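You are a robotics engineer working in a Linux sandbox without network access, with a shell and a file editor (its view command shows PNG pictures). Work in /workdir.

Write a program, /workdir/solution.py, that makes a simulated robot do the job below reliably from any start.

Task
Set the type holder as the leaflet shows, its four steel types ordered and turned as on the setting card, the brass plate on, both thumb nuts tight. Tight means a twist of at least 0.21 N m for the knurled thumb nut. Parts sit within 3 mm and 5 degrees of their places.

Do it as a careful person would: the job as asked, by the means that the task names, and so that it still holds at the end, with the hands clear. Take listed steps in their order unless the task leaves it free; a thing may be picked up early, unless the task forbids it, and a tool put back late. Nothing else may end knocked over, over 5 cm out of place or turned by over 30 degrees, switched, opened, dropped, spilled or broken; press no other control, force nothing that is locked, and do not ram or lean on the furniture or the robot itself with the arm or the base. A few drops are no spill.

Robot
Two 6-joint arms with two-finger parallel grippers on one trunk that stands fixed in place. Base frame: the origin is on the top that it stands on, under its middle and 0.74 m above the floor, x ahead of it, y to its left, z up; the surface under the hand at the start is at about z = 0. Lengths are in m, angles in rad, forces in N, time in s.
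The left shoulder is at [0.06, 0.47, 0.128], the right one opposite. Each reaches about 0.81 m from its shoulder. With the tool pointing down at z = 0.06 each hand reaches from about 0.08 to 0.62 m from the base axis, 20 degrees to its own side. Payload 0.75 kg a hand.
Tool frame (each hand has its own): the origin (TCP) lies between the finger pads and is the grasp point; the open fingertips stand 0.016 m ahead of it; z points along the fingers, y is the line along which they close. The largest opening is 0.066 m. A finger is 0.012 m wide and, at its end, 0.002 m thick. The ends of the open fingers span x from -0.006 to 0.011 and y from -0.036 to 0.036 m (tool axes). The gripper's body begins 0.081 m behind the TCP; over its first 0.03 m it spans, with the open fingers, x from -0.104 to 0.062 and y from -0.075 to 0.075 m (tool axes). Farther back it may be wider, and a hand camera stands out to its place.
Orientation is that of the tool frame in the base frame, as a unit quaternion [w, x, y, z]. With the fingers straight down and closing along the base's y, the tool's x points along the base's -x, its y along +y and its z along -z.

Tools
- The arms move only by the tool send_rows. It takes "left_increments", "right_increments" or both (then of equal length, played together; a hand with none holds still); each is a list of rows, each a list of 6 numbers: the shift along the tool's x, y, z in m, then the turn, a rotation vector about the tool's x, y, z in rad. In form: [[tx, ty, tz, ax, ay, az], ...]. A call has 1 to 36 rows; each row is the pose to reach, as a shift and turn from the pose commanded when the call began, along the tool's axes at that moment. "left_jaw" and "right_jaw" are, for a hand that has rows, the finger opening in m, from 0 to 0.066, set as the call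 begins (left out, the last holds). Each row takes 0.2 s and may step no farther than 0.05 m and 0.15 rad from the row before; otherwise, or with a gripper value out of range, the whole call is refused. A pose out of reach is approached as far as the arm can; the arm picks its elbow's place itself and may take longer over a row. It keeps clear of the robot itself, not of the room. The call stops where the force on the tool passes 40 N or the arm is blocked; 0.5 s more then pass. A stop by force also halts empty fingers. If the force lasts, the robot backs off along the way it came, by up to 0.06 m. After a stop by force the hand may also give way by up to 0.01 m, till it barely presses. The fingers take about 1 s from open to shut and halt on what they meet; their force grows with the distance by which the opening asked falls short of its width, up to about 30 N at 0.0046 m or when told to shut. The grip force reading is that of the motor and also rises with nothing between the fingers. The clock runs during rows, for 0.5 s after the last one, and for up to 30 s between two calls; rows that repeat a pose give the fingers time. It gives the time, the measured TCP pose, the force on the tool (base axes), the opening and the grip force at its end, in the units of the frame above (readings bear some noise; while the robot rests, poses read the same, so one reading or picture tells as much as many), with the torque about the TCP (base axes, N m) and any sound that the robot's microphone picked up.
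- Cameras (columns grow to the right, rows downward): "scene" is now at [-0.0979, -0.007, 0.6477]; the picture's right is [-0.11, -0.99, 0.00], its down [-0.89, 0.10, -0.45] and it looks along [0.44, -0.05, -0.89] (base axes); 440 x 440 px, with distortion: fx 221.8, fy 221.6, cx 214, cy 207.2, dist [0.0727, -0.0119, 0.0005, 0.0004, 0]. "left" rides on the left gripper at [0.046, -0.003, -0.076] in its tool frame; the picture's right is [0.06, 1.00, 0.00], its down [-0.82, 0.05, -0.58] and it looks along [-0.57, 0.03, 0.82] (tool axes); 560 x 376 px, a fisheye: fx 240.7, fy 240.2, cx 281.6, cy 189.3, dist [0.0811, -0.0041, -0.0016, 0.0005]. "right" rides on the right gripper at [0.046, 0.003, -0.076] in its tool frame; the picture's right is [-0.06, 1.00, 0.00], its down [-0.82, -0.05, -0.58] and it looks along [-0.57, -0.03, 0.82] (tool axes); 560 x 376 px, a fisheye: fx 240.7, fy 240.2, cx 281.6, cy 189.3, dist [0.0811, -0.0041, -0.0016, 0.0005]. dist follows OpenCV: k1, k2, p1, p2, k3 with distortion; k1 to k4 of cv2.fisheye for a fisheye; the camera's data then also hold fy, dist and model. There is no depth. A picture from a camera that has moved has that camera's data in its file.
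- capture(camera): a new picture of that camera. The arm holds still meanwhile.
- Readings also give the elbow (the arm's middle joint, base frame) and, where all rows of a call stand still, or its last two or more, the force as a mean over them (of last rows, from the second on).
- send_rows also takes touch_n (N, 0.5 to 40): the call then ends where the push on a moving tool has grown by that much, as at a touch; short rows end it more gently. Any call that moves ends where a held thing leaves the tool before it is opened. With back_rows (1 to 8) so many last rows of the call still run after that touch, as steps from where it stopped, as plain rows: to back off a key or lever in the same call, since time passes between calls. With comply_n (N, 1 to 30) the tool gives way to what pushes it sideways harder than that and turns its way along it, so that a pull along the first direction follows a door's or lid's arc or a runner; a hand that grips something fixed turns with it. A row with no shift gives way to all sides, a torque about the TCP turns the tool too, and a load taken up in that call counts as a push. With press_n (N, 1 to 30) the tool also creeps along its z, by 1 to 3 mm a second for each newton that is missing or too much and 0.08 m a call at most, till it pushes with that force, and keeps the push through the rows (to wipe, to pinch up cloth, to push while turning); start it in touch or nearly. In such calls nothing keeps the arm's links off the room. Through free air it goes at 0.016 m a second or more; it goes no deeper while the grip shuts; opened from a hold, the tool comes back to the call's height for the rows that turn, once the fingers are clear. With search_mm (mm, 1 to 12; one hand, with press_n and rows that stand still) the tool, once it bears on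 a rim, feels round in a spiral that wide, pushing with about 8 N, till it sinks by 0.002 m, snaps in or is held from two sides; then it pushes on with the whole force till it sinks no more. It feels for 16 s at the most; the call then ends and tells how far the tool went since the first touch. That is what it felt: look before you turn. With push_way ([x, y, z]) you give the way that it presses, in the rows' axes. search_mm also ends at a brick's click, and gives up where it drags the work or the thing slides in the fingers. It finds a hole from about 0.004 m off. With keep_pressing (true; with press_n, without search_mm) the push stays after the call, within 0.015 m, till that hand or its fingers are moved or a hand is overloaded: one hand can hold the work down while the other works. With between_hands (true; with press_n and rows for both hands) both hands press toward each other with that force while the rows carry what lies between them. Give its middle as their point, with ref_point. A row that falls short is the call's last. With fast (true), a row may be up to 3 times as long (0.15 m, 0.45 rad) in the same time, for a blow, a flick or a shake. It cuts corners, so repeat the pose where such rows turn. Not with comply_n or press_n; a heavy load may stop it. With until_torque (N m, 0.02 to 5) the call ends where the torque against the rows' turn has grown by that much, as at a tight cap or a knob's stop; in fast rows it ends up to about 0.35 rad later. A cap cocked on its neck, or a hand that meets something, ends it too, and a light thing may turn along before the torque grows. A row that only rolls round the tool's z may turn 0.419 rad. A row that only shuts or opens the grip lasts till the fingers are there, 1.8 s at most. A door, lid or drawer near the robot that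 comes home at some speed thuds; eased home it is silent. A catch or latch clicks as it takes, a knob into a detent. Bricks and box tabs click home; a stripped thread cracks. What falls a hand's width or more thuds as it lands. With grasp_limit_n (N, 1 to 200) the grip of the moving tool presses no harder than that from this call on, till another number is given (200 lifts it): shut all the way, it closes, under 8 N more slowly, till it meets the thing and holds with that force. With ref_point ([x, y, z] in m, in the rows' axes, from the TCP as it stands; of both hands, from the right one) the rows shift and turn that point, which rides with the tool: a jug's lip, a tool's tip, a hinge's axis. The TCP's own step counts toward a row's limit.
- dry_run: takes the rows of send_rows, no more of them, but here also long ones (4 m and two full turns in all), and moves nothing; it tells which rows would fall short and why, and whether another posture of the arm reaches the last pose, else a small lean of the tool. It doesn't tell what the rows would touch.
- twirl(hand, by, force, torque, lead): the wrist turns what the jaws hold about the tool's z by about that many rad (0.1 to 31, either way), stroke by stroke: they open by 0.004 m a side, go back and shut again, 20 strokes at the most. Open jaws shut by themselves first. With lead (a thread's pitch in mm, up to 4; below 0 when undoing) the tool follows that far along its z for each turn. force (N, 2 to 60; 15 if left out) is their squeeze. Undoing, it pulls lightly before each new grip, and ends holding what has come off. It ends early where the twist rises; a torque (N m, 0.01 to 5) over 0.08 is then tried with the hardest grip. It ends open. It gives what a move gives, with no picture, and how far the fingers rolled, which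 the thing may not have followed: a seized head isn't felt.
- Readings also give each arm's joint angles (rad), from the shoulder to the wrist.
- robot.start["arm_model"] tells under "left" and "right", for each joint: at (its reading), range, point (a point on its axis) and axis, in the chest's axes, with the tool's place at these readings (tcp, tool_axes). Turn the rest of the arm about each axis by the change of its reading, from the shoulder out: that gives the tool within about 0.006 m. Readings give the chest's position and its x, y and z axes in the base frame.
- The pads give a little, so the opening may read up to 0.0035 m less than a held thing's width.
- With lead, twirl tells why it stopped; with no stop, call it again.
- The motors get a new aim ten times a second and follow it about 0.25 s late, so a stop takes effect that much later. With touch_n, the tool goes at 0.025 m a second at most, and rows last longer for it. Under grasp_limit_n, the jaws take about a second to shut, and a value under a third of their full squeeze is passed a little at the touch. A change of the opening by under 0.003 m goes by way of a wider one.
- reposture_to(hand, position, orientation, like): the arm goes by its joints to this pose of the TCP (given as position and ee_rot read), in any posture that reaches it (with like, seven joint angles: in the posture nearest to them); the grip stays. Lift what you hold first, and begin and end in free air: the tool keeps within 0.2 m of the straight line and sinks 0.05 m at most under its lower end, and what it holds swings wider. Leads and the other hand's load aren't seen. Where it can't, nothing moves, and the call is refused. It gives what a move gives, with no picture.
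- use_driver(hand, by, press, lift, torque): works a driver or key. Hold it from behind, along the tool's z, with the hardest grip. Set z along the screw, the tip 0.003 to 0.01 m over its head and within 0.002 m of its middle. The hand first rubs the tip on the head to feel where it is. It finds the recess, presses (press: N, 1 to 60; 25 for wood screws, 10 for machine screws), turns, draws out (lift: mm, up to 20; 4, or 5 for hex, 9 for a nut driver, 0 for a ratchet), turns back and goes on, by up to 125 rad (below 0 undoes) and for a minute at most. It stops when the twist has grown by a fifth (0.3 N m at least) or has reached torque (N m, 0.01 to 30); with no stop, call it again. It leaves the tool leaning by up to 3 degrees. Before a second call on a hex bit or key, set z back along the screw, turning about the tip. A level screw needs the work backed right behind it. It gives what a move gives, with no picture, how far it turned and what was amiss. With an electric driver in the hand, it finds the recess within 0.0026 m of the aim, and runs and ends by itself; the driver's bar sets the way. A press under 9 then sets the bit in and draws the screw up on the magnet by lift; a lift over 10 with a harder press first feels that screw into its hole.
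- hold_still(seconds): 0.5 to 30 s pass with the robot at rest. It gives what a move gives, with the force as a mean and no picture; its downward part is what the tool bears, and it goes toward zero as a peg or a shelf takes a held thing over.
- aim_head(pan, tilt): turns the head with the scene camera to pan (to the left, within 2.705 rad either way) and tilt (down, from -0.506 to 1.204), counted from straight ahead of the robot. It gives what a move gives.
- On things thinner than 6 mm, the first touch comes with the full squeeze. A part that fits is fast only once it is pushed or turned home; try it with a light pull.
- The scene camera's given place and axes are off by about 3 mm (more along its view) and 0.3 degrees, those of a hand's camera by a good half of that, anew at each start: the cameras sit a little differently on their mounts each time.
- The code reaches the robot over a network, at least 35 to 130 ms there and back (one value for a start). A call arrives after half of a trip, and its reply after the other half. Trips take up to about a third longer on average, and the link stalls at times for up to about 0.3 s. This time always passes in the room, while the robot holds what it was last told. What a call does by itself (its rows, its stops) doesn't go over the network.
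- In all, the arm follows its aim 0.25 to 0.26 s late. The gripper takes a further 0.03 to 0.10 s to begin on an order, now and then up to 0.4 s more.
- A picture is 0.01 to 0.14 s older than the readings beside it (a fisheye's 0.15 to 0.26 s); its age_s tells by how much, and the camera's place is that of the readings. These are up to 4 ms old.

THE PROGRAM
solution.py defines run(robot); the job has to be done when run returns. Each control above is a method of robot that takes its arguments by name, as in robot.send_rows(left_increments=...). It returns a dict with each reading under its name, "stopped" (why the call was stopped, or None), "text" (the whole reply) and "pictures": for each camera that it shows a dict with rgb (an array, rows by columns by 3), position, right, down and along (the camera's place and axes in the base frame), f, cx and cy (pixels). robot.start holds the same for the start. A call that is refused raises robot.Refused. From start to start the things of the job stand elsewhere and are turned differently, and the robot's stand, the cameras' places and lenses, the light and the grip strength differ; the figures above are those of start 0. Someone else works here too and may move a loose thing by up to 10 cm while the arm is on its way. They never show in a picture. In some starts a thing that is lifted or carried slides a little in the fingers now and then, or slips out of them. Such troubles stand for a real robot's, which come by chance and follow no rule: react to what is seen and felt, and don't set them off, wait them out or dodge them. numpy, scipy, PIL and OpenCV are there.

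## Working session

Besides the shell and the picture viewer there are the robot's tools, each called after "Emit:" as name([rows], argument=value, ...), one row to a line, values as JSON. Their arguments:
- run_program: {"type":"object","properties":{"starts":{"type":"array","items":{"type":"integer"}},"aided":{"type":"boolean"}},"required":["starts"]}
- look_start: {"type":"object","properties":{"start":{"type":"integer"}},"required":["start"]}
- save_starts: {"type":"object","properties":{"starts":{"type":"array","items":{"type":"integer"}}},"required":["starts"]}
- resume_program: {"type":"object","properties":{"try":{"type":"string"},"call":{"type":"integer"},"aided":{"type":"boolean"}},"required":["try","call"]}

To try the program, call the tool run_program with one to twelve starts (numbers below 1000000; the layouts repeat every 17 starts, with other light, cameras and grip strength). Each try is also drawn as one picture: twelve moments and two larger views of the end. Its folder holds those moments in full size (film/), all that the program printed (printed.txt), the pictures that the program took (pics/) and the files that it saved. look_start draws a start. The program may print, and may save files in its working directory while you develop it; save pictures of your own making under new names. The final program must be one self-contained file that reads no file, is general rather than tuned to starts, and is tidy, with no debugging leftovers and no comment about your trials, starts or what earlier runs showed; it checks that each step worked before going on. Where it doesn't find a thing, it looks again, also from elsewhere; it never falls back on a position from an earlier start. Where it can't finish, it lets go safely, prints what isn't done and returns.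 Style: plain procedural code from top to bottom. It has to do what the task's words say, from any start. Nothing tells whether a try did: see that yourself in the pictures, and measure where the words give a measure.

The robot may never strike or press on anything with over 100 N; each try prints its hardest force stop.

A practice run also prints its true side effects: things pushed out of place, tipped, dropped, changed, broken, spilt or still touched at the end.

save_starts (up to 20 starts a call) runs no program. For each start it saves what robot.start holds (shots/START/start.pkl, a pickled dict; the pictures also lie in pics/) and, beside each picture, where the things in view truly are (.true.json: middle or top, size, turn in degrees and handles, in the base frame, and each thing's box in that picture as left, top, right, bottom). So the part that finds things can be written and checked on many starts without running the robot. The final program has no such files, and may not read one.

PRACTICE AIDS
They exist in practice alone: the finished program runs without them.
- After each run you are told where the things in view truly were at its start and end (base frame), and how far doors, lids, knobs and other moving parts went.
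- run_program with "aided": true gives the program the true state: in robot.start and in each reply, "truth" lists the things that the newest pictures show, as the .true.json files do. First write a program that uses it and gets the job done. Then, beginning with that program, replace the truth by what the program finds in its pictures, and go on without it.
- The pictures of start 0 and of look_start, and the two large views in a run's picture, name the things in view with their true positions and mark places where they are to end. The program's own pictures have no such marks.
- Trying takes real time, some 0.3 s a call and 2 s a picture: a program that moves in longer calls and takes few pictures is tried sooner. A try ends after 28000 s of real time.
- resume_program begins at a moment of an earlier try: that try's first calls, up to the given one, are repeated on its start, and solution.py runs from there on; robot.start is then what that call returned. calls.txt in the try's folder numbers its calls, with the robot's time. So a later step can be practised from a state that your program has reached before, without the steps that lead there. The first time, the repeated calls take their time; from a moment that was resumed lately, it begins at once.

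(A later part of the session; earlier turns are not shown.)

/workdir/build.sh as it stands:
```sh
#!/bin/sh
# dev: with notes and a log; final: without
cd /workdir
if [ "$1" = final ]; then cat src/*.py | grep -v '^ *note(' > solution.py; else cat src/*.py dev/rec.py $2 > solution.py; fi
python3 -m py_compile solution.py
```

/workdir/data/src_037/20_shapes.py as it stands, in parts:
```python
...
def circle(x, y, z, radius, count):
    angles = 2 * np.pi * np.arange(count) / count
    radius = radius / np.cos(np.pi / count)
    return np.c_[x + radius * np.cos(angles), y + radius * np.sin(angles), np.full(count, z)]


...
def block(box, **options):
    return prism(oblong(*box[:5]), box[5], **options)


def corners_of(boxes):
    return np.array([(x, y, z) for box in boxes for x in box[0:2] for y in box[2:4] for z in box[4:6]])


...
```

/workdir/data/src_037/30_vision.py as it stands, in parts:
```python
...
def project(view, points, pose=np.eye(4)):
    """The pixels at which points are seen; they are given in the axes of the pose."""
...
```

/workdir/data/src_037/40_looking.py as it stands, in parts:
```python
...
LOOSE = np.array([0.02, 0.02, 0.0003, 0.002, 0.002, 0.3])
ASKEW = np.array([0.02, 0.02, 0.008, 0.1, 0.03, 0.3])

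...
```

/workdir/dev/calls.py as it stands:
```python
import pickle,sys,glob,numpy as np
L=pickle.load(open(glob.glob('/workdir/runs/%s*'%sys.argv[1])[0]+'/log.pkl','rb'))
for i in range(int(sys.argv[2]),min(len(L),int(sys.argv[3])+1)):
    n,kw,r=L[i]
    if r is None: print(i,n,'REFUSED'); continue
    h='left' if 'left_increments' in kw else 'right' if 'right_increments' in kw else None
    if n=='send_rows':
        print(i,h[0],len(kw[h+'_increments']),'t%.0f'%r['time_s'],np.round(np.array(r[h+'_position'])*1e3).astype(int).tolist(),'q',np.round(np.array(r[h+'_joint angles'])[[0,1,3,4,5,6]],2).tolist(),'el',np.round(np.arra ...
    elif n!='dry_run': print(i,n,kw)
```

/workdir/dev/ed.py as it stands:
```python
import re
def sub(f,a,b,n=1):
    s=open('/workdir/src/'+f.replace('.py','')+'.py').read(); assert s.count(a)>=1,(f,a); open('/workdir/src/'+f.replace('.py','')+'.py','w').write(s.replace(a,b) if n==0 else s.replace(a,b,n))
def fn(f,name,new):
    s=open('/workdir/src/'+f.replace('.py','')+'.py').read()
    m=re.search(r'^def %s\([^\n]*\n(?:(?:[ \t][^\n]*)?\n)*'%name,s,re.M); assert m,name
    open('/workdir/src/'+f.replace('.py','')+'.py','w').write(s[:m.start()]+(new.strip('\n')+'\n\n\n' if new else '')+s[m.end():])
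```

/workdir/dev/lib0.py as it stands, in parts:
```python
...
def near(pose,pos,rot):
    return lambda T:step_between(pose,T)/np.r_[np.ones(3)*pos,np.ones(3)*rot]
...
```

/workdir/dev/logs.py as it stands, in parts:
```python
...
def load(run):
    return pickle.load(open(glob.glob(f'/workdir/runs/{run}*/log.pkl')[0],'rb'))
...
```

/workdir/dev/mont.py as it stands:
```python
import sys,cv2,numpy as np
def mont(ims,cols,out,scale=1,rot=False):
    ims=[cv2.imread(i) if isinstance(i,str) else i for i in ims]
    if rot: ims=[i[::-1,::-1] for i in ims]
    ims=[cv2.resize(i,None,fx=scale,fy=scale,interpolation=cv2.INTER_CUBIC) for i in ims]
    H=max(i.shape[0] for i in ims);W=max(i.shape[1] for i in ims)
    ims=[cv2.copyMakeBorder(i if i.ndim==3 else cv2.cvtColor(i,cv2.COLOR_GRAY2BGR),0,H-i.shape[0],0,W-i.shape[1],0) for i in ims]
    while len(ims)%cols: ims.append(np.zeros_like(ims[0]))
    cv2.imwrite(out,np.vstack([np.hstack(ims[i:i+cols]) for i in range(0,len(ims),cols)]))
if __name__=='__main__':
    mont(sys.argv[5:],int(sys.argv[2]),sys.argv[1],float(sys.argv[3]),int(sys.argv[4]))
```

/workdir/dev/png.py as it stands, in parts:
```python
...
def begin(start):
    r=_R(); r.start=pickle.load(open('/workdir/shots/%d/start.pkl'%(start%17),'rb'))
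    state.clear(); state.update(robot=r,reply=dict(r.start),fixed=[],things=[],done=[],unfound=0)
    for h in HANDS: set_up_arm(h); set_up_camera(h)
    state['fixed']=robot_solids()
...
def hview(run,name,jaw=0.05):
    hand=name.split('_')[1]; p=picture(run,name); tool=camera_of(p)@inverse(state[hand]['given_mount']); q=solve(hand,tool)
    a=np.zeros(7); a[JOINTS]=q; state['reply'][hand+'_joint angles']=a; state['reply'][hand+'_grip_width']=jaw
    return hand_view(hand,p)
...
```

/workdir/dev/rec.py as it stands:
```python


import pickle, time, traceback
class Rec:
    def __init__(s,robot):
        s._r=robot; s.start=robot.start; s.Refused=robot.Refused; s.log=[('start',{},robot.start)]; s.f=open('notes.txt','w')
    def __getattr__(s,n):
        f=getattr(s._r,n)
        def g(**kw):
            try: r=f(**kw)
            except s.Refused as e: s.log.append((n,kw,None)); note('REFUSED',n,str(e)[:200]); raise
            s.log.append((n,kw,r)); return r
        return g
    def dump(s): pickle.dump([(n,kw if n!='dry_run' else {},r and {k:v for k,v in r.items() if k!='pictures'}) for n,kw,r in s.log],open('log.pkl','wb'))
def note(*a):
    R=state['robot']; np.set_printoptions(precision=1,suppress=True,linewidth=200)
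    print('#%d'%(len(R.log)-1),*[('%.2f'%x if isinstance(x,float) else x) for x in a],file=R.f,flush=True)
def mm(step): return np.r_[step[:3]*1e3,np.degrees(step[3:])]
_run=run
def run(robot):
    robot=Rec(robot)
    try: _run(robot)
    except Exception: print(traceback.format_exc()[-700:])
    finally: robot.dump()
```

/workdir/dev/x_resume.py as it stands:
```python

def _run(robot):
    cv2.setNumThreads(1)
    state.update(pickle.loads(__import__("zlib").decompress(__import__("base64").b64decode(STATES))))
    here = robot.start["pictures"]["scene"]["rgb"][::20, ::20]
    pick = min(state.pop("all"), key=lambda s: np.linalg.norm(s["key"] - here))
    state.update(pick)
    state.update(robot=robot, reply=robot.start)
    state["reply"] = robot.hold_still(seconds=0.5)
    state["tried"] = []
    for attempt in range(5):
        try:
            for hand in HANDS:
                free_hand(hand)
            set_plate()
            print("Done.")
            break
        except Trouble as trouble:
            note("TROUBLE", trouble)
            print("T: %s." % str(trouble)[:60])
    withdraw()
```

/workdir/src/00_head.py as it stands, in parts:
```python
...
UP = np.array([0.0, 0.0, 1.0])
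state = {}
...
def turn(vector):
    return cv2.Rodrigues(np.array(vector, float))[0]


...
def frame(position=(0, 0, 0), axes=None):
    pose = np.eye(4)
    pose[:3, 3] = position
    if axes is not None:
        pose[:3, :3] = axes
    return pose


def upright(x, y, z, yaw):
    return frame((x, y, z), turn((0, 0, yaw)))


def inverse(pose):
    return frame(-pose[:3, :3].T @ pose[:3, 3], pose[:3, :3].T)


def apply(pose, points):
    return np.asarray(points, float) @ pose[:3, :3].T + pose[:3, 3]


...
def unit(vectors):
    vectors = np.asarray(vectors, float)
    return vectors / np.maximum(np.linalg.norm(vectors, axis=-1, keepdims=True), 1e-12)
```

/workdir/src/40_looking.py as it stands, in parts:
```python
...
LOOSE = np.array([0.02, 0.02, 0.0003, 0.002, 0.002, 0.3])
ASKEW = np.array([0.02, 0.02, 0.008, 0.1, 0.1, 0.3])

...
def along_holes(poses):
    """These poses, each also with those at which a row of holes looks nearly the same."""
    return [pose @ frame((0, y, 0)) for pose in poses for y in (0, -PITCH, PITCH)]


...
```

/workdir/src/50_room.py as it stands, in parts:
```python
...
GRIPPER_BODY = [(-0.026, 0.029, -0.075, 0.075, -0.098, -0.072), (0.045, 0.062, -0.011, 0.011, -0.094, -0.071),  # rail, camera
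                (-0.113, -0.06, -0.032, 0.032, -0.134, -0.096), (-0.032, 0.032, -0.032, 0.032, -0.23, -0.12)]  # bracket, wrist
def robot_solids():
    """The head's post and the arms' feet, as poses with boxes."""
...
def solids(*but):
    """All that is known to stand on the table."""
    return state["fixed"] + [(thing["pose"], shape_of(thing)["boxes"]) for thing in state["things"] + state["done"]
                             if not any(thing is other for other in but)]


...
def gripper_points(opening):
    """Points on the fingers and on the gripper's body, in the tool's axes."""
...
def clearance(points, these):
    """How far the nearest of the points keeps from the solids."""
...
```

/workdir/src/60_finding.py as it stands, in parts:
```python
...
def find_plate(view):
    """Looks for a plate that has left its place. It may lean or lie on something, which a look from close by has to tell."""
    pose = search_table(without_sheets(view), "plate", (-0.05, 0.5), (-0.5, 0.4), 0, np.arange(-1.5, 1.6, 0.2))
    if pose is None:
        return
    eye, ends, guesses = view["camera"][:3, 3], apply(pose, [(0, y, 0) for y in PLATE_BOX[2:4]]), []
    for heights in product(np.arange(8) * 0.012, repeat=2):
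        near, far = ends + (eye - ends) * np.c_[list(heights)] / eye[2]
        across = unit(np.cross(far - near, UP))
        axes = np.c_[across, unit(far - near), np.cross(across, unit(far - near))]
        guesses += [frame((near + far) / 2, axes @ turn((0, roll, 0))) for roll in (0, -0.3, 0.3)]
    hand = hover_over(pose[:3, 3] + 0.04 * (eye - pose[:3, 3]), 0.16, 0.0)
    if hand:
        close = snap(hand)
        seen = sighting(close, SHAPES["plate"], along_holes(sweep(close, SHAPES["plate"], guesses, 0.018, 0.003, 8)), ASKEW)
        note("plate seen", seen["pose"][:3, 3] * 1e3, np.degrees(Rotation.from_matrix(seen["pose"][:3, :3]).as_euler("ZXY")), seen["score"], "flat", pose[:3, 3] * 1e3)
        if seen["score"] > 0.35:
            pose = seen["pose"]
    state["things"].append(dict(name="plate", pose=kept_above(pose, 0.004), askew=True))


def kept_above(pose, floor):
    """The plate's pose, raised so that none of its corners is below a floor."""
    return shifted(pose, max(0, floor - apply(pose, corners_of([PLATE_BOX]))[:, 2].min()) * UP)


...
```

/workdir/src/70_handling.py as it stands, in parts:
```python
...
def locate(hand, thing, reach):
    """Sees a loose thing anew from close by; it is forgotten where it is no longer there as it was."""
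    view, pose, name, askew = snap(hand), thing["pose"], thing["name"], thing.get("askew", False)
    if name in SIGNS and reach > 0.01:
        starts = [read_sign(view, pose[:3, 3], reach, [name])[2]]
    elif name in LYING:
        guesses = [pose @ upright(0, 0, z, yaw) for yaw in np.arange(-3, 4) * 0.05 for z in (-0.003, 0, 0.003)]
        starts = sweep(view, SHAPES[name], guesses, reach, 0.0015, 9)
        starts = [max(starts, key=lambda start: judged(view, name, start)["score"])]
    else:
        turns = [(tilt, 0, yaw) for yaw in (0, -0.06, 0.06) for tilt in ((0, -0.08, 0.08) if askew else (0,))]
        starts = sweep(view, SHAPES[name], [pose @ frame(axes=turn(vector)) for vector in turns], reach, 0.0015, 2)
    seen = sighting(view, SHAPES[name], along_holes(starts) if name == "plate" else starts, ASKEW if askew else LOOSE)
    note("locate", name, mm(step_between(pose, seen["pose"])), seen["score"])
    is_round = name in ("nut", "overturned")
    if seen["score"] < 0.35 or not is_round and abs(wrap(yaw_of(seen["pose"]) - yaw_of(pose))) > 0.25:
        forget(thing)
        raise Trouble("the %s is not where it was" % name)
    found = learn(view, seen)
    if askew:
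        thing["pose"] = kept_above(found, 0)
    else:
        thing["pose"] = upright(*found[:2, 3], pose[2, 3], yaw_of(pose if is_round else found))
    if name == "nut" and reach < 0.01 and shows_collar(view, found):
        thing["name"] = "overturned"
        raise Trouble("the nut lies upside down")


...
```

```bash
cd /workdir && python3 - <<'E'
import cv2,sys,json,glob,os
sys.path.insert(0,'dev')
from mont import mont
ims=[]
for run,ns in (('044_start3',('551_right','557_right','419_right')),('043_start5',('528_right','534_right','577_right'))):
    for n in ns:
        im=cv2.imread(f'runs/{run}/pics/{n}.png')[::-1,::-1].copy(); cv2.putText(im,run+' '+n,(5,18),0,0.6,(0,0,255),2); ims.append(im)
mont(ims,3,'v/a.png',0.95)
E
python3 dev/calls.py 044_start3 145 156 | cut -c1-250;  python3 dev/calls.py 043_start5 60 76 | cut -c1-250
```

```text
146 r 20 t526 [73, -118, 131] q [1.66, -0.07, 2.01, -0.26, 1.06, -0.16] el  F [0, -3, -1] w49.6  
147 r 5 t527 [62, -98, 68] q [1.68, 0.06, 2.1, -0.3, 0.78, -0.08] el  F [0, 2, 2] w45.9  
148 capture {'camera': 'right'}
149 r 3 t528 [62, -106, 47] q [1.66, 0.08, 2.15, -0.26, 0.71, -0.11] el  F [0, 0, 2] w45.9  
150 r 3 t530 [63, -107, 26] q [1.66, 0.12, 2.18, -0.29, 0.65, -0.08] el  F [0, 0, 3] w45.9 in row 3 (right hand): the force on the tool passed its limit at 40 
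151 r 2 t531 [62, -107, 26] q [1.66, 0.12, 2.18, -0.3, 0.64, -0.07] el  F [2, -10, 25] w45.1  
152 r 2 t532 [62, -107, 26] q [1.66, 0.12, 2.18, -0.3, 0.64, -0.07] el  F [2, -10, 25] w45.1  
153 capture {'camera': 'right'}
154 r 10 t535 [61, -103, 107] q [1.66, -0.04, 2.06, -0.22, 0.88, -0.17] el  F [0, 0, -4] w45.9  
156 r 2 t536 [62, -103, 138] q [1.66, -0.08, 2.0, -0.21, 0.99, -0.19] el  F [1, 0, -2] w45.9  
61 r 17 t487 [31, -144, 132] q [1.72, -0.12, 2.05, -0.11, 1.1, 0.25] el  F [1, -4, -1] w49.6  
62 r 5 t489 [19, -133, 66] q [1.75, -0.02, 2.18, -0.13, 0.81, 0.3] el  F [1, 0, 2] w45.6  
63 capture {'camera': 'right'}
64 r 3 t490 [18, -137, 46] q [1.76, 0.03, 2.2, -0.17, 0.78, 0.35] el  F [1, 0, 2] w45.6  
65 r 3 t491 [17, -138, 21] q [1.78, 0.09, 2.23, -0.2, 0.7, 0.39] el  F [2, -6, 19] w44.9  
66 r 2 t492 [18, -138, 21] q [1.76, 0.09, 2.23, -0.18, 0.69, 0.38] el  F [-1, 2, 1] w45.7  
67 r 2 t493 [15, -139, 22] q [1.78, 0.09, 2.23, -0.18, 0.7, 0.38] el  F [0, 0, -3] w45.6  
68 r 2 t494 [15, -139, 23] q [1.78, 0.09, 2.23, -0.18, 0.7, 0.38] el  F [-1, -2, -3] w45.6  
69 capture {'camera': 'right'}
70 r 2 t496 [14, -137, 20] q [1.75, 0.09, 2.24, -0.13, 0.67, 0.31] el  F [-2, -5, 23] w45.3  
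71 r 2 t496 [16, -139, 20] q [1.75, 0.08, 2.24, -0.13, 0.66, 0.32] el  F [-2, 4, 1] w45.5  
72 r 2 t498 [21, -139, 22] q [1.74, 0.08, 2.24, -0.13, 0.68, 0.31] el  F [-1, 0, -2] w45.7  
73 r 2 t498 [20, -138, 20] q [1.74, 0.08, 2.24, -0.13, 0.67, 0.32] el  F [3, -8, 26] w44.6  
74 r 2 t499 [19, -138, 20] q [1.74, 0.08, 2.24, -0.13, 0.66, 0.32] el  F [2, 4, 3] w45.2  
75 r 2 t501 [15, -139, 20] q [1.75, 0.08, 2.24, -0.13, 0.66, 0.32] el  F [0, 2, 2] w31.9  
76 r 7 t503 [15, -140, 56] q [1.75, -0.0, 2.2, -0.11, 0.8, 0.3] el  F [1, 0, -2] w0.2  
```

View /workdir/v/a.png

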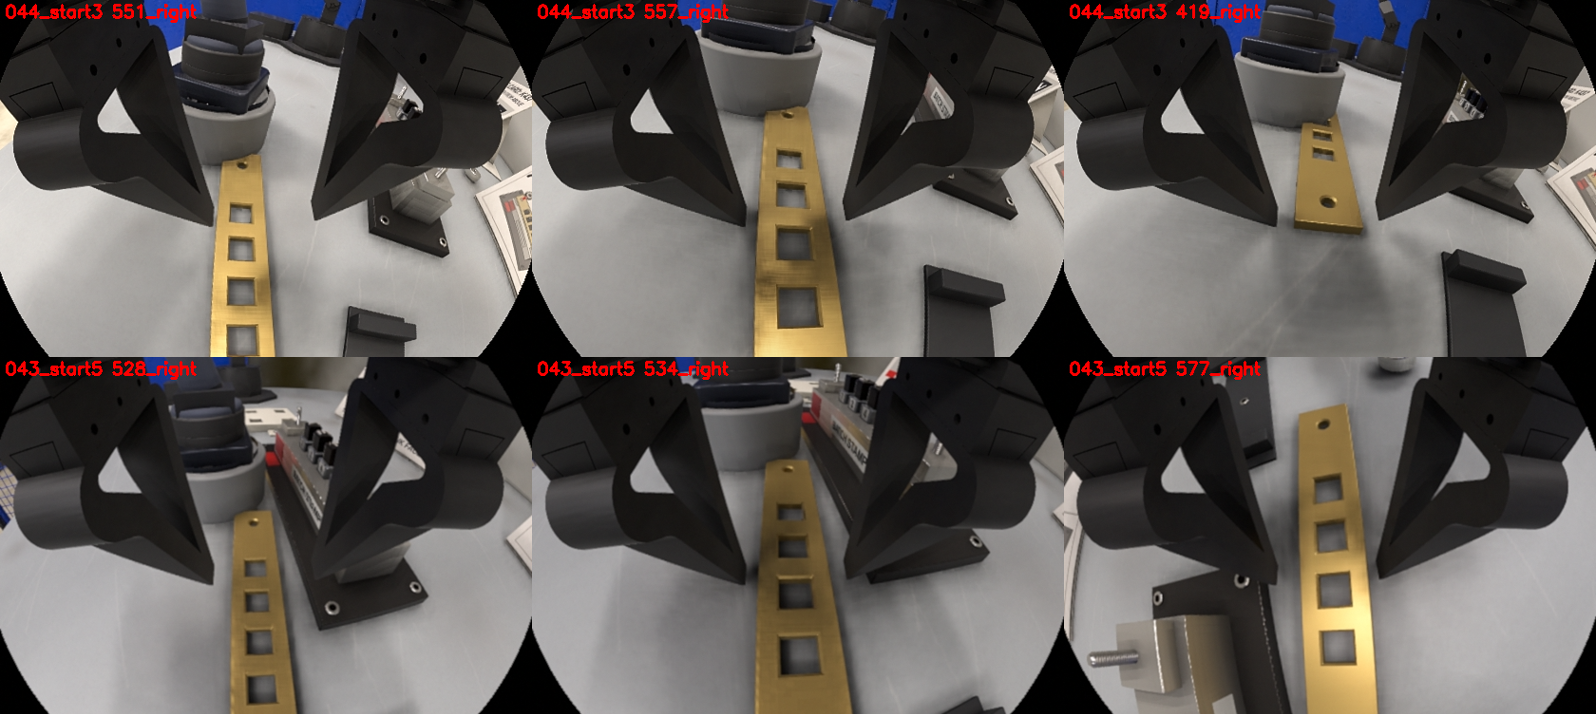

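```bash
cd /workdir && cat > /tmp/ov.py <<'E'
exec(open('/workdir/dev/png.py').read())
from mont import mont
def note(*a): pass
ims=[]
for n,run,hn in ((3,'044_start3','413_right'),(3,'044_start3','557_right'),(5,'043_start5','534_right'),(5,'043_start5','468_right')):
    begin(n); state.update(pickle.load(open(f'/workdir/runs/038_start{n}/drop.pkl','rb')))
    v=hview(run,hn,0.046); im=(255*(v['rgb'][:,:,::-1]/255.)**0.6).astype(np.uint8).copy()
    for pose,boxes in robot_solids():
        if np.abs(pose[1,3])>0.1: continue
        for b in boxes:
            e=block(b,spacing=0.002); 
            for p in project(v,e[:,:3],pose): cv2.circle(im,tuple(int(x) for x in p),0,(0,0,255) if b[5]>0.2 else (0,255,0),-1)
    tool=v['camera']@inverse(state['right']['mount']); pts=apply(tool,gripper_points(0.046))
    print(hn,tool[:3,3],tool[:3,2],tool[:3,0],[round(clearance(pts,[s]),3) for s in solids() if clearance(pts,[s])<0.04], 'lowest',pts[:,2].min())
    br=apply(tool,corners_of([GRIPPER_BODY[2]])); print(np.round(br*1e3))
    ims.append(im[::-1,::-1].copy())
mont(ims,2,'/workdir/v/a.png',1.3)
E
python3 /tmp/ov.py
```

```text
413_right [ 0.0665 -0.0988  0.0745] [ 0.1066  0.4004 -0.9101] [ 0.3693 -0.8658 -0.3377] [np.float64(0.027)] lowest 0.05012969417687891
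[[  40.  -45.  242.]
 [  44.  -30.  208.]
 [ -19.  -64.  227.]
 [ -15.  -49.  192.]
 [  60.  -91.  224.]
 [  64.  -76.  190.]
 [   1. -110.  209.]
 [   5.  -95.  174.]]
557_right [ 0.0655 -0.1173  0.0239] [ 0.1429  0.1956 -0.9702] [ 0.3585 -0.9239 -0.1334] [np.float64(0.013)] lowest 0.0013361343312486805
[[ 35. -29. 175.]
 [ 41. -21. 139.]
 [-24. -50. 163.]
 [-18. -42. 126.]
 [ 54. -78. 168.]
 [ 60. -70. 132.]
 [ -5. -99. 155.]
 [  1. -91. 119.]]
534_right [ 0.0193 -0.1369  0.0173] [ 0.0889  0.1352 -0.9868] [-0.0958 -0.985  -0.1436] [np.float64(0.013), np.float64(0.012)] lowest -0.0024128413486050257
[[ 50. -47. 168.]
 [ 53. -42. 131.]
 [-13. -40. 163.]
 [-10. -35. 126.]
 [ 45. -99. 161.]
 [ 48. -94. 123.]
 [-19. -92. 156.]
 [-15. -87. 118.]]
468_right [ 0.0412 -0.0517  0.1754] [ 0.0117 -0.0278 -0.9995] [-0.9993 -0.0355 -0.0107] [np.float64(0.022)] lowest 0.1577617195892256
[[154. -76. 311.]
 [154. -77. 273.]
 [151. -12. 310.]
 [152. -13. 272.]
 [101. -78. 311.]
 [101. -79. 273.]
 [ 98. -14. 309.]
 [ 99. -15. 271.]]
```

View /workdir/v/a.png

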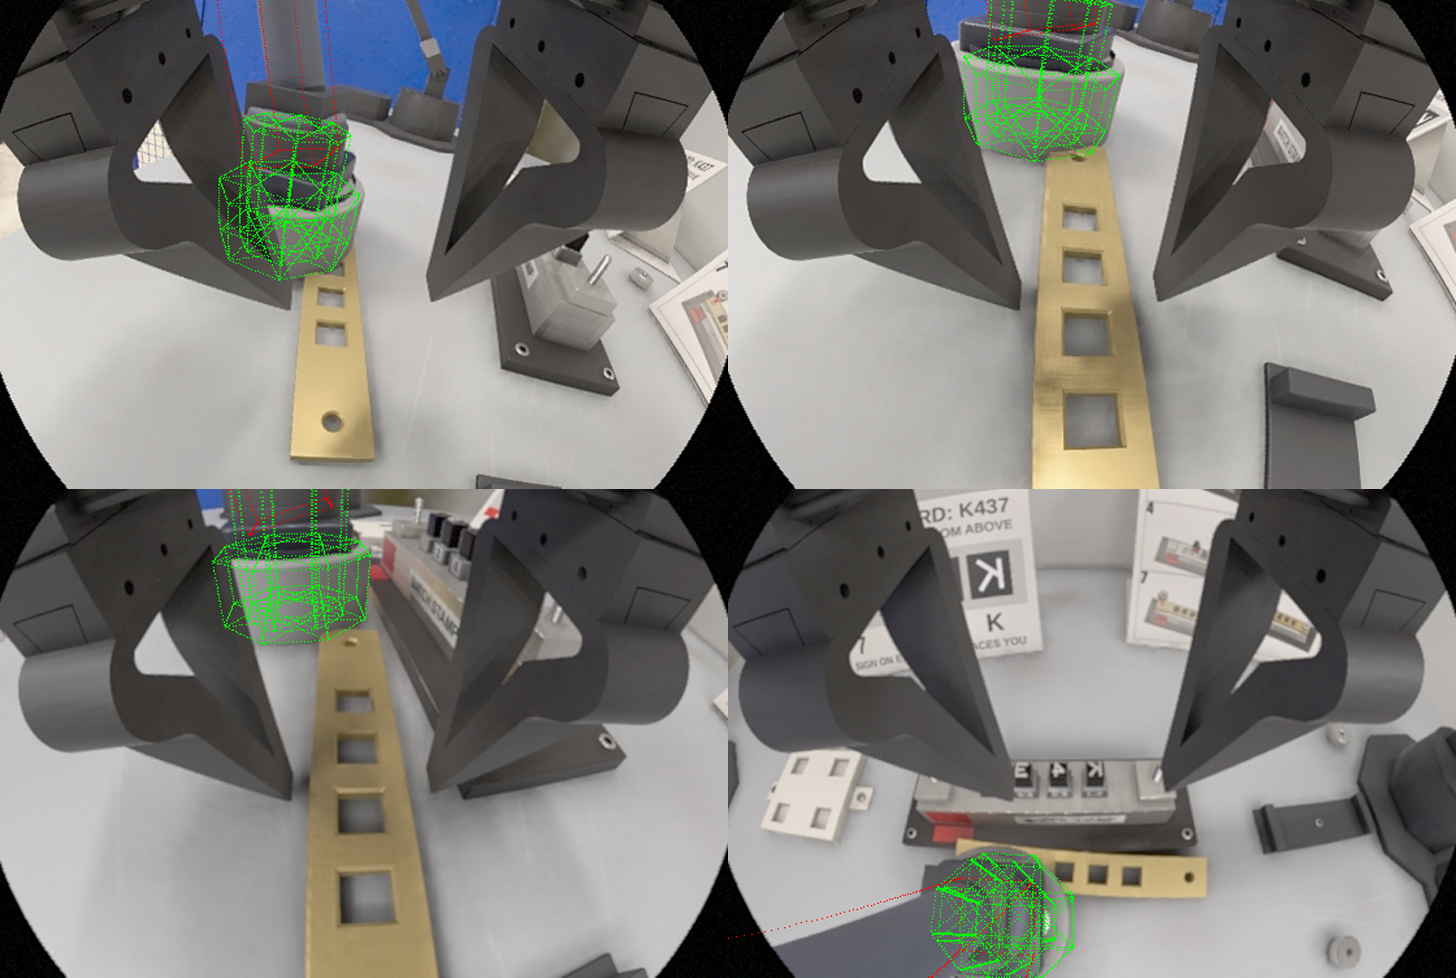

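```bash
cd /workdir && python3 - <<'E'
exec(open('/workdir/dev/ed.py').read())
sub('60_finding','''        across = unit(np.cross(far - near, UP))
        axes = np.c_[across, unit(far - near), np.cross(across, unit(far - near))]
        guesses += [frame((near + far) / 2, axes @ turn((0, roll, 0))) for roll in (0, -0.3, 0.3)]
''','''        guesses.append(upright(*(near + far) / 2, np.arctan2(near[0] - far[0], far[1] - near[1]))
                       @ frame(axes=turn((np.arcsin(unit(far - near)[2]), 0, 0))))
''')
sub('60_finding','kept_above(pose, 0.004)','kept_above(pose, 0.003)')
sub('60_finding','It may lean or lie on something, which a look from close by has to tell.','A look from close by tells how high each of its ends lies.')
sub('40_looking','0.008, 0.1, 0.1, 0.3','0.008, 0.1, 0.03, 0.3')
sub('70_handling','''along_holes(starts) if name == "plate" else starts, ASKEW''','''along_holes(starts) if name == "plate" and not askew else starts, ASKEW''')
E
./build.sh dev "dev/x_states.py dev/x_resume.py"
```

```text
(no output)
```

Emit:
resume_program(try="038_start5", call=423)

```text
start 5: the program ran to its end; ended at 562 s after 136 calls; force stops 0; side effects: none; picture: runs/045_start5/film.png
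truly, at the start (base frame, m): steel type middle [0.224, -0.028, 0.021], turned 68.0 degrees; steel type middle [0.191, -0.11, 0.021], turned 168.0 degrees; steel type middle [0.228, -0.091, 0.021], turned -114.0 degrees; steel type middle [0.219, 0.087, 0.021], turned -123.0 degrees; brass retaining plate middle [0.063, -0.29, 0.017], turned -90.0 degrees; knurled thumb nut middle [-0.059, -0.275, 0.008], turned 164.0 degrees; knurled thumb nut middle [0.162, -0.368, 0.008], turned 128.0 degrees; type holder leaflet middle [0.387, -0.341, 0.133], turned -97.0 degrees; setting card middle [0.351, 0.145, 0.089], turned -82.0 degrees
truly, at the end (base frame, m): steel type middle [0.098, -0.069, 0.045], turned -90.0 degrees; steel type middle [0.098, -0.043, 0.045], turned -90.0 degrees; steel type middle [0.098, -0.017, 0.045], turned -90.0 degrees; steel type middle [0.098, 0.009, 0.045], turned -90.0 degrees; brass retaining plate middle [0.099, -0.03, 0.053], turned -90.0 degrees; knurled thumb nut middle [-0.059, -0.275, 0.008], turned 164.0 degrees; knurled thumb nut middle [0.162, -0.368, 0.008], turned 128.0 degrees; type holder leaflet middle [0.387, -0.341, 0.133], turned -97.0 degrees; setting card middle [0.351, 0.145, 0.089], turned -82.0 degrees
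T: no hand can grip the plate.
T: the plate has slipped out of the fingers.
Done.
```

Emit:
resume_program(try="038_start3", call=359)

```text
start 3: the program ran to its end; ended at 477 s after 87 calls; force stops 0; side effects: none; picture: runs/046_start3/film.png
truly, at the start (base frame, m): steel type middle [0.339, 0.423, 0.021], turned -147.0 degrees; steel type middle [0.127, 0.008, 0.021], turned -97.0 degrees; steel type middle [0.345, 0.314, 0.021], turned 132.0 degrees; steel type middle [0.299, 0.225, 0.021], turned -5.0 degrees; brass retaining plate middle [0.163, -0.19, 0.017], turned -90.0 degrees; knurled thumb nut middle [0.37, 0.128, 0.008], turned -130.0 degrees; knurled thumb nut middle [0.085, -0.233, 0.008], turned 109.0 degrees; setting card middle [0.491, 0.354, 0.089], turned -109.0 degrees; type holder leaflet middle [0.46, -0.129, 0.133], turned -86.0 degrees
truly, at the end (base frame, m): steel type middle [0.198, 0.031, 0.045], turned -90.0 degrees; steel type middle [0.198, 0.057, 0.045], turned -90.0 degrees; steel type middle [0.198, 0.083, 0.045], turned -90.0 degrees; steel type middle [0.198, 0.109, 0.045], turned -90.0 degrees; brass retaining plate middle [0.198, 0.069, 0.053], turned -90.0 degrees; knurled thumb nut middle [0.37, 0.128, 0.008], turned -130.0 degrees; knurled thumb nut middle [0.085, -0.236, 0.008], turned 105.0 degrees; setting card middle [0.491, 0.354, 0.089], turned -109.0 degrees
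T: no hand can grip the plate.
Done.
```

```bash
cd /workdir; for d in $(ls -d runs/* | tail -2); do echo == $d; cut -c1-170 $d/notes.txt | grep -v "dry run" | head -24; done
```

```text
== runs/045_start5
#1 search 1 0
#5 plate seen [ 36.4 -49.8   1.9] [-4.9  2.2 -1.2] 0.62 flat [ 42.9 -50.8   0. ]
#5 drag 1 9 None
#14 drag -1 8 [   8.7 -137.7    7.2]
#18 locate plate [ 0.2  0.5 -5.7 -0.1 -0.6 -0.1] 0.53
#21 close in [-1.8  1.2 -1.3 -0.3 -0.4  0.2] 1.76 [-2.1, -1.7, 7.9]
#23 locate plate [-0.   0.4 -1.2 -0.8 -0.7 -0. ] 0.48
#25 close in [-1.7  1.3 -1.8 -0.  -0.2 -0.5] 2.21 [-2.2, -9.9, 13.4]
#27 shut plate right [-0.6 -0.  -3.4 -0.2  0.2  0.1] 31.90 32.90
#30 TROUBLE no hand can grip the plate
#31 search 1 0
#40 plate seen [  15.9 -137.7   -1.3] [-5.5  0.6 -0. ] 0.82 flat [  22.8 -139.4    0. ]
#57 take plate right direct 0.62 lean 0.15 [  15.9 -137.7    4.1] [101.6 -22.5  50. ] 32.00
#61 locate plate [ 1.2 -0.7 -5.5 -0.2 -0.5 -0.1] 0.78
#64 close in [-0.9 -0.4 -2.9 -0.5  0.   0.5] 3.00 [0.7, -8.6, 22.7]
#67 locate plate [-0.1  0.1 -1.3 -0.4 -0.2 -0.1] 0.74
#69 close in [-1.5  0.4 -4.2  0.  -0.4 -0.2] 4.33 [2.0, -11.4, 34.0]
#72 shut plate right [-2.1  0.3 -4.9 -0.  -0.3  0. ] 31.80 33.00
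#73 TROUBLE the plate has slipped out of the fingers
#75 search 1 0
#82 plate seen [  18.3 -142.6    1.5] [-6.4  1.1 -0.6] 0.85 flat [  24.8 -143.9    0. ]
#99 take plate right direct 0.93 lean 0.15 [  18.3 -142.6    5. ] [101.6 -22.5  50. ] 32.00
#103 locate plate [-0.1 -0.2 -4.5 -0.6 -0.4 -0.1] 0.76
#105 close in [-0.5 -0.  -4.4 -0.   0.  -0.4] 4.47 [1.6, -5.7, 18.5]
== runs/046_start3
#1 search 1 0
#5 plate seen [ 51.  -34.1  -0.8] [18.8 -0.7 -0.2] 0.52 flat [ 49.7 -36.1   0. ]
#5 drag 1 9 None
#14 drag -1 9 [  80.  -119.2    4.2]
#18 locate plate [-4.1 -0.5 -3.9  0.6  0.   0.2] 0.46
#21 close in [-2.5  0.2 -4.2  0.1 -0.4  0.3] 4.79 [0.6, -13.6, 32.0]
#25 locate plate [-0.6  0.9  0.6  0.  -0.2  0.1] 0.49
#26 close in [-1.4 -0.6 -3.9 -0.1  0.1 -0.1] 4.12 [2.6, -7.6, 26.0]
#29 shut plate right [-1.  -0.1 -4.2  0.1  0.  -0. ] 31.50 29.80
#32 TROUBLE no hand can grip the plate
#33 search 1 0
#40 plate seen [  69.6 -125.3   -0.4] [20.1  0.3  0.6] 0.75 flat [  68.5 -125.4    0. ]
#53 take plate left direct 0.53 lean 0.15 [  69.6 -125.3    3.7] [199.1  69.1  50. ] 32.00
#57 locate plate [ 1.3  0.8 -3.2 -0.4 -0.1 -0.1] 0.79
#60 close in [-3.   0.8 -5.7  0.2 -0.4 -0.1] 6.13 [0.9, 7.8, 0.5]
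#62 locate plate [ 0.4  0.4  0.4  0.1 -0.   0. ] 0.76
#64 close in [-0.4  1.  -1.5  0.  -0.2 -0.1] 1.54 [1.1, -2.5, 2.1]
#65 shut plate left [-0.4  1.  -1.5  0.  -0.2 -0.1] 31.50 29.90
#67 in hand [-0.  -0.9 -0.5 -5.7 -0.1  0. ] 0.60 width 31.50
#72 in hand [-0.1  0.  -0.9 -5.3  0.   0. ] 0.64 width 31.50
#72 holder [-0.1  1.3  0.7  0.2 -0.1  0. ] 0.69
#75 in hand [ 0.   0.9 -0.1  0.   0.  -0. ] 0.67 width 31.50
#75 holder [-0.3 -0.2 -0.2  0.1  0.  -0. ] 0.71
#75 off [ 0.5  1.3 27.9 -0.3  0.1 -0. ]
```

```bash
cd /workdir && for n in 1 2 3 4 6 7 9; do echo == $n; grep -A9 "take plate" runs/038_start$n/notes.txt | grep "take plate\|close in\|shut plate" | cut -c1-120 | tail -n +3; done
```

```text
== 1
#260 take plate right direct 0.21 lean 0.00 [170.3 -97.5   5. ] [253.3 -27.9  50. ] 32.00
#270 close in [ 0.3 -1.8 -1.1  0.2 -0.1  0.2] 1.15 [1.0, -1.7, 7.9]
#271 shut plate right [ 0.3 -1.8 -1.1  0.2 -0.1  0.2] 32.00 33.70
#292 take plate right direct 0.22 lean 0.00 [ 137.8 -138.2    5. ] [253.3 -27.9  50. ] 32.00
#299 close in [ 1.2 -0.8 -2.6 -0.   0.5  0.5] 2.59 [-0.8, -9.5, 7.7]
#303 close in [ 0.8 -1.7 -3.   0.1 -0.   0.3] 2.95 [1.0, -11.7, 19.7]
#306 shut plate right [ 0.1  0.6 -4.1 -0.2 -0.2 -0.2] 31.90 33.20
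#327 take plate right direct 0.41 lean 0.00 [177.3 -40.7   5. ] [253.3 -27.9  50. ] 32.00
#334 close in [-0.7 -0.9 -2.3  0.1 -0.3 -0.1] 2.33 [-1.9, -2.0, 14.3]
#340 close in [-0.6 -0.2 -3.   0.  -0.3 -0. ] 2.99 [-1.4, -8.5, 7.8]
#343 shut plate right [-0.7 -0.1 -2.7  0.3 -0.1  0.1] 31.80 33.60
#365 take plate left direct 0.60 lean 0.00 [182.4 -31.7   5. ] [253.3 -27.9  50. ] 32.00
#372 close in [-1.5 -1.3 -3.5  0.1 -0.4  0.1] 3.52 [0.2, -3.0, 11.2]
#378 close in [-1.1 -0.6 -3.5  0.  -0.1 -0. ] 3.46 [-2.7, 8.0, 13.3]
#381 shut plate left [-1.1 -0.7 -3.4 -0.  -0.1 -0. ] 32.00 32.80
#402 take plate left direct 0.21 lean 0.00 [ 79.2 -82.4   5. ] [253.3 -27.9  50. ] 32.00
#409 close in [-1.5 -0.1 -5.1  0.1 -1.3 -0. ] 5.11 [0.3, -6.5, 7.9]
#413 close in [-2.8 -0.4 -4.2  0.  -0.6  0.4] 4.19 [0.2, 1.4, 13.4]
#416 close in [ 4.2 -0.1 -4.2 -0.   1.2 -0.3] 4.19 [-2.8, 8.9, 25.1]
#418 shut plate left [ 0.8 -0.1 -4.  -0.2  0.3 -0. ] 31.90 32.80
== 2
#265 take plate left direct 0.31 lean 0.00 [90.2 88.1  0. ] [249.1 118.9  50. ] 32.00
#276 shut plate left [-1.4  0.2 -0.3 -0.  -0.2  0. ] 31.70 33.40
#297 take plate left direct 0.52 lean 0.00 [324.1  25.2   5. ] [249.1 118.9  50. ] 32.00
#304 close in [ 0.3  1.1 -3.1 -0.2 -0.  -0.2] 3.07 [-3.5, 5.7, 8.7]
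#308 close in [ 0.5  1.3 -4.2 -0.   0.2  0. ] 4.20 [-10.3, 17.3, 12.8]
#311 shut plate left [-1.2  1.5 -4.3 -0.  -0.1  0. ] 31.10 32.60
#332 take plate left direct 0.24 lean 0.00 [348.7 102.8   5. ] [249.1 118.9  50. ] 32.00
#339 close in [ 1.   0.9 -4.7 -0.2  0.   0.2] 4.68 [0.3, 2.1, 17.5]
#345 close in [-1.8  1.2 -4.8 -0.5 -0.4  0. ] 4.76 [0.0, 0.5, 16.1]
#348 shut plate left [ 1.2 -0.6 -5.4  0.3  0.4 -0.4] 31.90 33.10
#371 take plate left direct 0.23 lean 0.00 [344.9 113.9   5. ] [249.1 118.9  50. ] 32.00
#378 close in [ 0.9  0.7 -4.6 -0.2 -0.   0.1] 4.59 [-1.6, 4.5, 16.8]
#384 close in [ 0.4  0.6 -4.4  0.  -0.2 -0. ] 4.38 [-4.4, 6.1, 27.6]
#387 shut plate left [-0.8  1.6 -4.9 -0.3 -0.4  0.1] 31.80 32.80
#408 take plate left direct 0.21 lean 0.00 [125.5  38.8   5. ] [249.1 118.9  50. ] 32.00
#415 close in [-0.1  0.4 -4.9 -0.3 -0.4 -0.4] 4.92 [-0.3, 6.6, 22.4]
#419 close in [-0.5  0.3 -4.9 -0.   0.2 -0. ] 4.90 [-1.6, 6.1, 27.0]
#422 shut plate left [-0.4  0.  -5.  -0.1 -0.2 -0. ] 31.90 32.80
#443 take plate left direct 0.21 lean 0.00 [150.1  45.1   5. ] [249.1 118.9  50. ] 32.00
#450 close in [-0.3  0.6 -4.8 -0.2 -0.5 -0.2] 4.83 [0.1, 5.7, 19.0]
#456 close in [-2.2 -1.1 -5.  -0.  -0.9  0.2] 4.96 [-0.8, 0.4, 20.6]
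#459 shut plate left [-1.8 -1.  -5.  -0.   0.1  0.3] 31.90 33.20
== 3
#264 take plate left direct 0.36 lean 0.15 [94.5 45.9  5. ] [199.1  69.1  50. ] 32.00
#271 close in [-1.2  0.3 -4.3  0.2 -0.3  0.5] 4.40 [-0.3, 6.0, 19.6]
#276 close in [-3.3  0.5 -3.5 -0.2 -0.9 -0.1] 4.01 [0.7, 3.6, 9.2]
#279 close in [-3.3  0.4 -3.5 -0.1 -0.8  0. ] 4.01 [0.3, -4.9, 10.7]
#281 shut plate left [ 1.1 -0.8 -4.2  0.1  0.5  0.3] 31.90 30.10
#302 take plate left direct 0.39 lean 0.00 [160.1 -77.2   5. ] [199.1  69.1  50. ] 32.00
#313 close in [ 0.4  0.1  2.   0.1 -0.   0.1] -2.01 [-0.6, -3.0, 2.1]
#314 shut plate left [ 0.4  0.1  2.   0.1 -0.   0.1] 32.00 30.00
#335 take plate left direct 0.52 lean 0.00 [272.1  18.1   5. ] [199.1  69.1  50. ] 32.00
#342 close in [ 0.5 -0.  -3.7 -0.1 -0.4 -0.2] 3.73 [0.0, 0.4, 14.2]
#347 close in [ 0.6  0.1 -3.9 -0.1 -0.1  0.3] 3.92 [-3.3, 11.5, 17.7]
#350 shut plate left [ 0.6  0.7 -4.   0.   0.1 -0.4] 31.90 30.50
== 4
#256 take plate left direct 0.22 lean 0.00 [179.4 -14.9   5. ] [302.7  73.9  50. ] 32.00
#263 close in [-1.6  0.1 -4.9  0.1 -0.6 -0. ] 4.91 [-1.3, 2.0, 17.1]
#268 close in [-0.5 -0.4 -5.1  0.2 -0.2 -0.1] 5.11 [-1.3, 2.5, 21.4]
#271 shut plate left [-0.5 -0.7 -5.1  0.1 -0.2 -0. ] 32.00 26.20
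#299 take plate left relay 1.46 lean 0.00 [364.8  62.6   5. ] [150. -30.   0.] 11.40
#306 close in [-4.2 -2.3 -6.4  0.9 -0.8 -0. ] 6.47 [2.3, -0.8, 15.4]
#312 close in [ 1.8  2.5 -0.1 -0.5  0.5  0. ] 0.07 [-9.9, 11.7, 17.1]
#314 close in [ 1.8  1.9 -0.2 -0.6  0.5 -0.2] 0.19 [-10.6, 11.5, 17.6]
#317 shut plate left [-0.8 -0.1 -0.3 -0.   0.1 -0.1] 10.90 25.60
#342 take plate left direct 0.35 lean 0.00 [152.  -29.4   0. ] [302.7  73.9  50. ] 32.00
#351 shut plate left [-0.9  0.3 -0.6  0.   0.3  0.2] 31.60 26.20
#379 take plate left relay 1.52 lean 0.00 [362.9  57.4   5. ] [150. -30.   0.] 11.40
#390 shut plate left [ 0.5 -1.  -0.4  0.4 -0.2  0.2] 11.30 26.30
#415 take plate left direct 0.35 lean 0.00 [151.4 -30.    0. ] [302.7  73.9  50. ] 32.00
#426 close in [-1.8 -0.3 -0.9  0.1  0.   0.2] 0.85 [-1.4, 6.9, 0.4]
#427 shut plate left [-1.8 -0.3 -0.9  0.1  0.   0.2] 32.00 26.50
#449 take plate left direct 0.21 lean 0.00 [199.1  68.5   5. ] [302.7  73.9  50. ] 32.00
#456 close in [ 0.8  0.8 -5.4 -0.2 -0.1  0.3] 5.37 [-0.3, 7.6, 21.1]
#462 close in [-3.9 -0.7 -4.9 -0.1 -1.1 -0.1] 4.92 [0.0, -2.0, 15.6]
#465 shut plate left [ 0.7 -0.6 -5.1  0.1  0.1  0.7] 31.60 26.10
#486 take plate left direct 0.21 lean 0.00 [217.9 -20.    5. ] [302.7  73.9  50. ] 32.00
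#493 close in [-1.2 -0.7 -4.   0.2 -0.2  0.1] 4.04 [-0.8, -0.8, 13.5]
#499 close in [-0.3  0.3 -3.5  0.  -0.3 -0.1] 3.52 [0.1, -0.8, 14.0]
#502 shut plate left [-0.3 -0.  -3.6  0.1  0.3 -0.1] 31.80 26.10
== 6
#272 take plate right direct 0.22 lean 0.00 [210.5 -28.6   5. ] [297.3 -27.1  50. ] 32.00
#279 close in [ 0.3 -0.7 -4.8  0.2 -0.   0.2] 4.80 [-1.3, -2.9, 16.7]
#285 close in [-1.7 -1.6 -4.9  0.5 -0.7  0.1] 4.93 [1.3, 1.8, 15.4]
#288 shut plate right [-0.1  1.6 -5.1 -0.2  0.4 -0. ] 31.70 33.60
#309 take plate right direct 0.22 lean 0.00 [388.8 -31.5   5. ] [297.3 -27.1  50. ] 32.00
#316 close in [-0.3 -0.6 -5.4 -0.  -0.3  0.1] 5.41 [0.0, -0.1, 14.1]
#322 close in [ 0.  -0.3 -5.1 -0.  -0.2  0.1] 5.14 [2.9, 0.7, 15.5]
#325 shut plate right [-0.2 -0.3 -5.1 -0.1  0.3  0. ] 32.00 33.10
#346 take plate right direct 1.84 lean 0.45 [ 232. -114.    5.] [297.3 -27.1  50. ] 32.00
#355 shut plate right [-0.2  0.7 -0.7 -0.1 -0.3  0.1] 32.30 33.10
#376 take plate right direct 0.23 lean 0.00 [ 154.4 -149.5    5. ] [297.3 -27.1  50. ] 32.00
#382 close in [ 0.6 -0.4 -5.2  0.1 -0.  -0.2] 5.16 [-1.5, -2.9, 17.8]
#386 close in [-3.2 -1.7 -5.4  0.4 -0.6 -0.1] 5.41 [1.0, -0.1, 24.3]
#389 close in [ 3.2  0.8 -5.4 -0.2  0.6 -0.5] 5.35 [-2.2, -17.2, 27.4]
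#392 shut plate right [ 2.9  0.7 -5.4 -0.1  0.5  0. ] 31.90 32.60
#413 take plate right direct 0.25 lean 0.00 [ 214.5 -117.6    5. ] [297.3 -27.1  50. ] 32.00
#420 close in [ 0.1 -1.7 -3.6  0.5 -0.2 -0.3] 3.57 [1.7, -0.8, 15.3]
#425 close in [-0.3 -1.  -3.6  0.3 -0.2  0.1] 3.58 [-3.0, -8.7, 16.0]
#427 shut plate right [-0.1  0.4 -4.2  0.  -0.  -0. ] 31.80 32.90
== 7
#268 take plate right direct 0.23 lean 0.00 [ 191.8 -178.5    5. ] [295.5 -29.3  50. ] 32.00
#275 close in [-0.2  0.1 -3.4  0.1 -0.2 -0.5] 3.36 [-2.0, -4.2, 20.4]
#281 close in [-0.1 -1.3 -3.4  0.2 -0.4  0.3] 3.39 [-1.2, 0.6, 18.4]
#284 shut plate right [ 1.4  1.  -5.1 -0.2  0.2  0.1] 31.80 29.70
== 9
#263 take plate left direct 0.45 lean 0.00 [174.4 -24.8   5. ] [249.9 -27.5  50. ] 32.00
#270 close in [-0.4  1.1 -6.2 -0.  -0.5 -0. ] 6.17 [-0.7, 4.6, 18.1]
#276 close in [-2.8  1.  -6.  -0.  -0.9 -0.4] 6.00 [0.3, 2.7, 18.3]
#279 shut plate left [ 1.7  1.  -5.8 -0.1  0.3 -0.2] 31.90 29.00
```

```bash
cd /workdir && ls && wc -l src/*.py && cat build.sh && cp -r src data/src_047 2>/dev/null; ls data | head -50; du -sh data
```

```text
__pycache__
build.sh
data
dev
pics
runs
shots
solution.py
src
start0
v
   87 src/00_head.py
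  171 src/10_arms.py
   75 src/20_shapes.py
  112 src/25_parts.py
  172 src/30_vision.py
  152 src/40_looking.py
  213 src/50_room.py
  273 src/60_finding.py
  379 src/70_handling.py
  302 src/80_job.py
 1936 total
#!/bin/sh
# dev: with notes and a log; final: without
cd /workdir
if [ "$1" = final ]; then cat src/*.py | grep -v '^ *note(' > solution.py; else cat src/*.py dev/rec.py $2 > solution.py; fi
python3 -m py_compile solution.py
body.pkl
drop0.pkl
drop1.pkl
drop2.pkl
drop3.pkl
drop4.pkl
drop5.pkl
dropplate0.pkl
dropplate1.pkl
dropplate10.pkl
dropplate3.pkl
dropplate4.pkl
dropplate5.pkl
dropplate8.pkl
nuts_low.pkl
over107.pkl
src_017
src_018
src_019
src_023
src_027
src_031
src_034
src_037
src_047
state122.pkl
state42.pkl
68M	data
```

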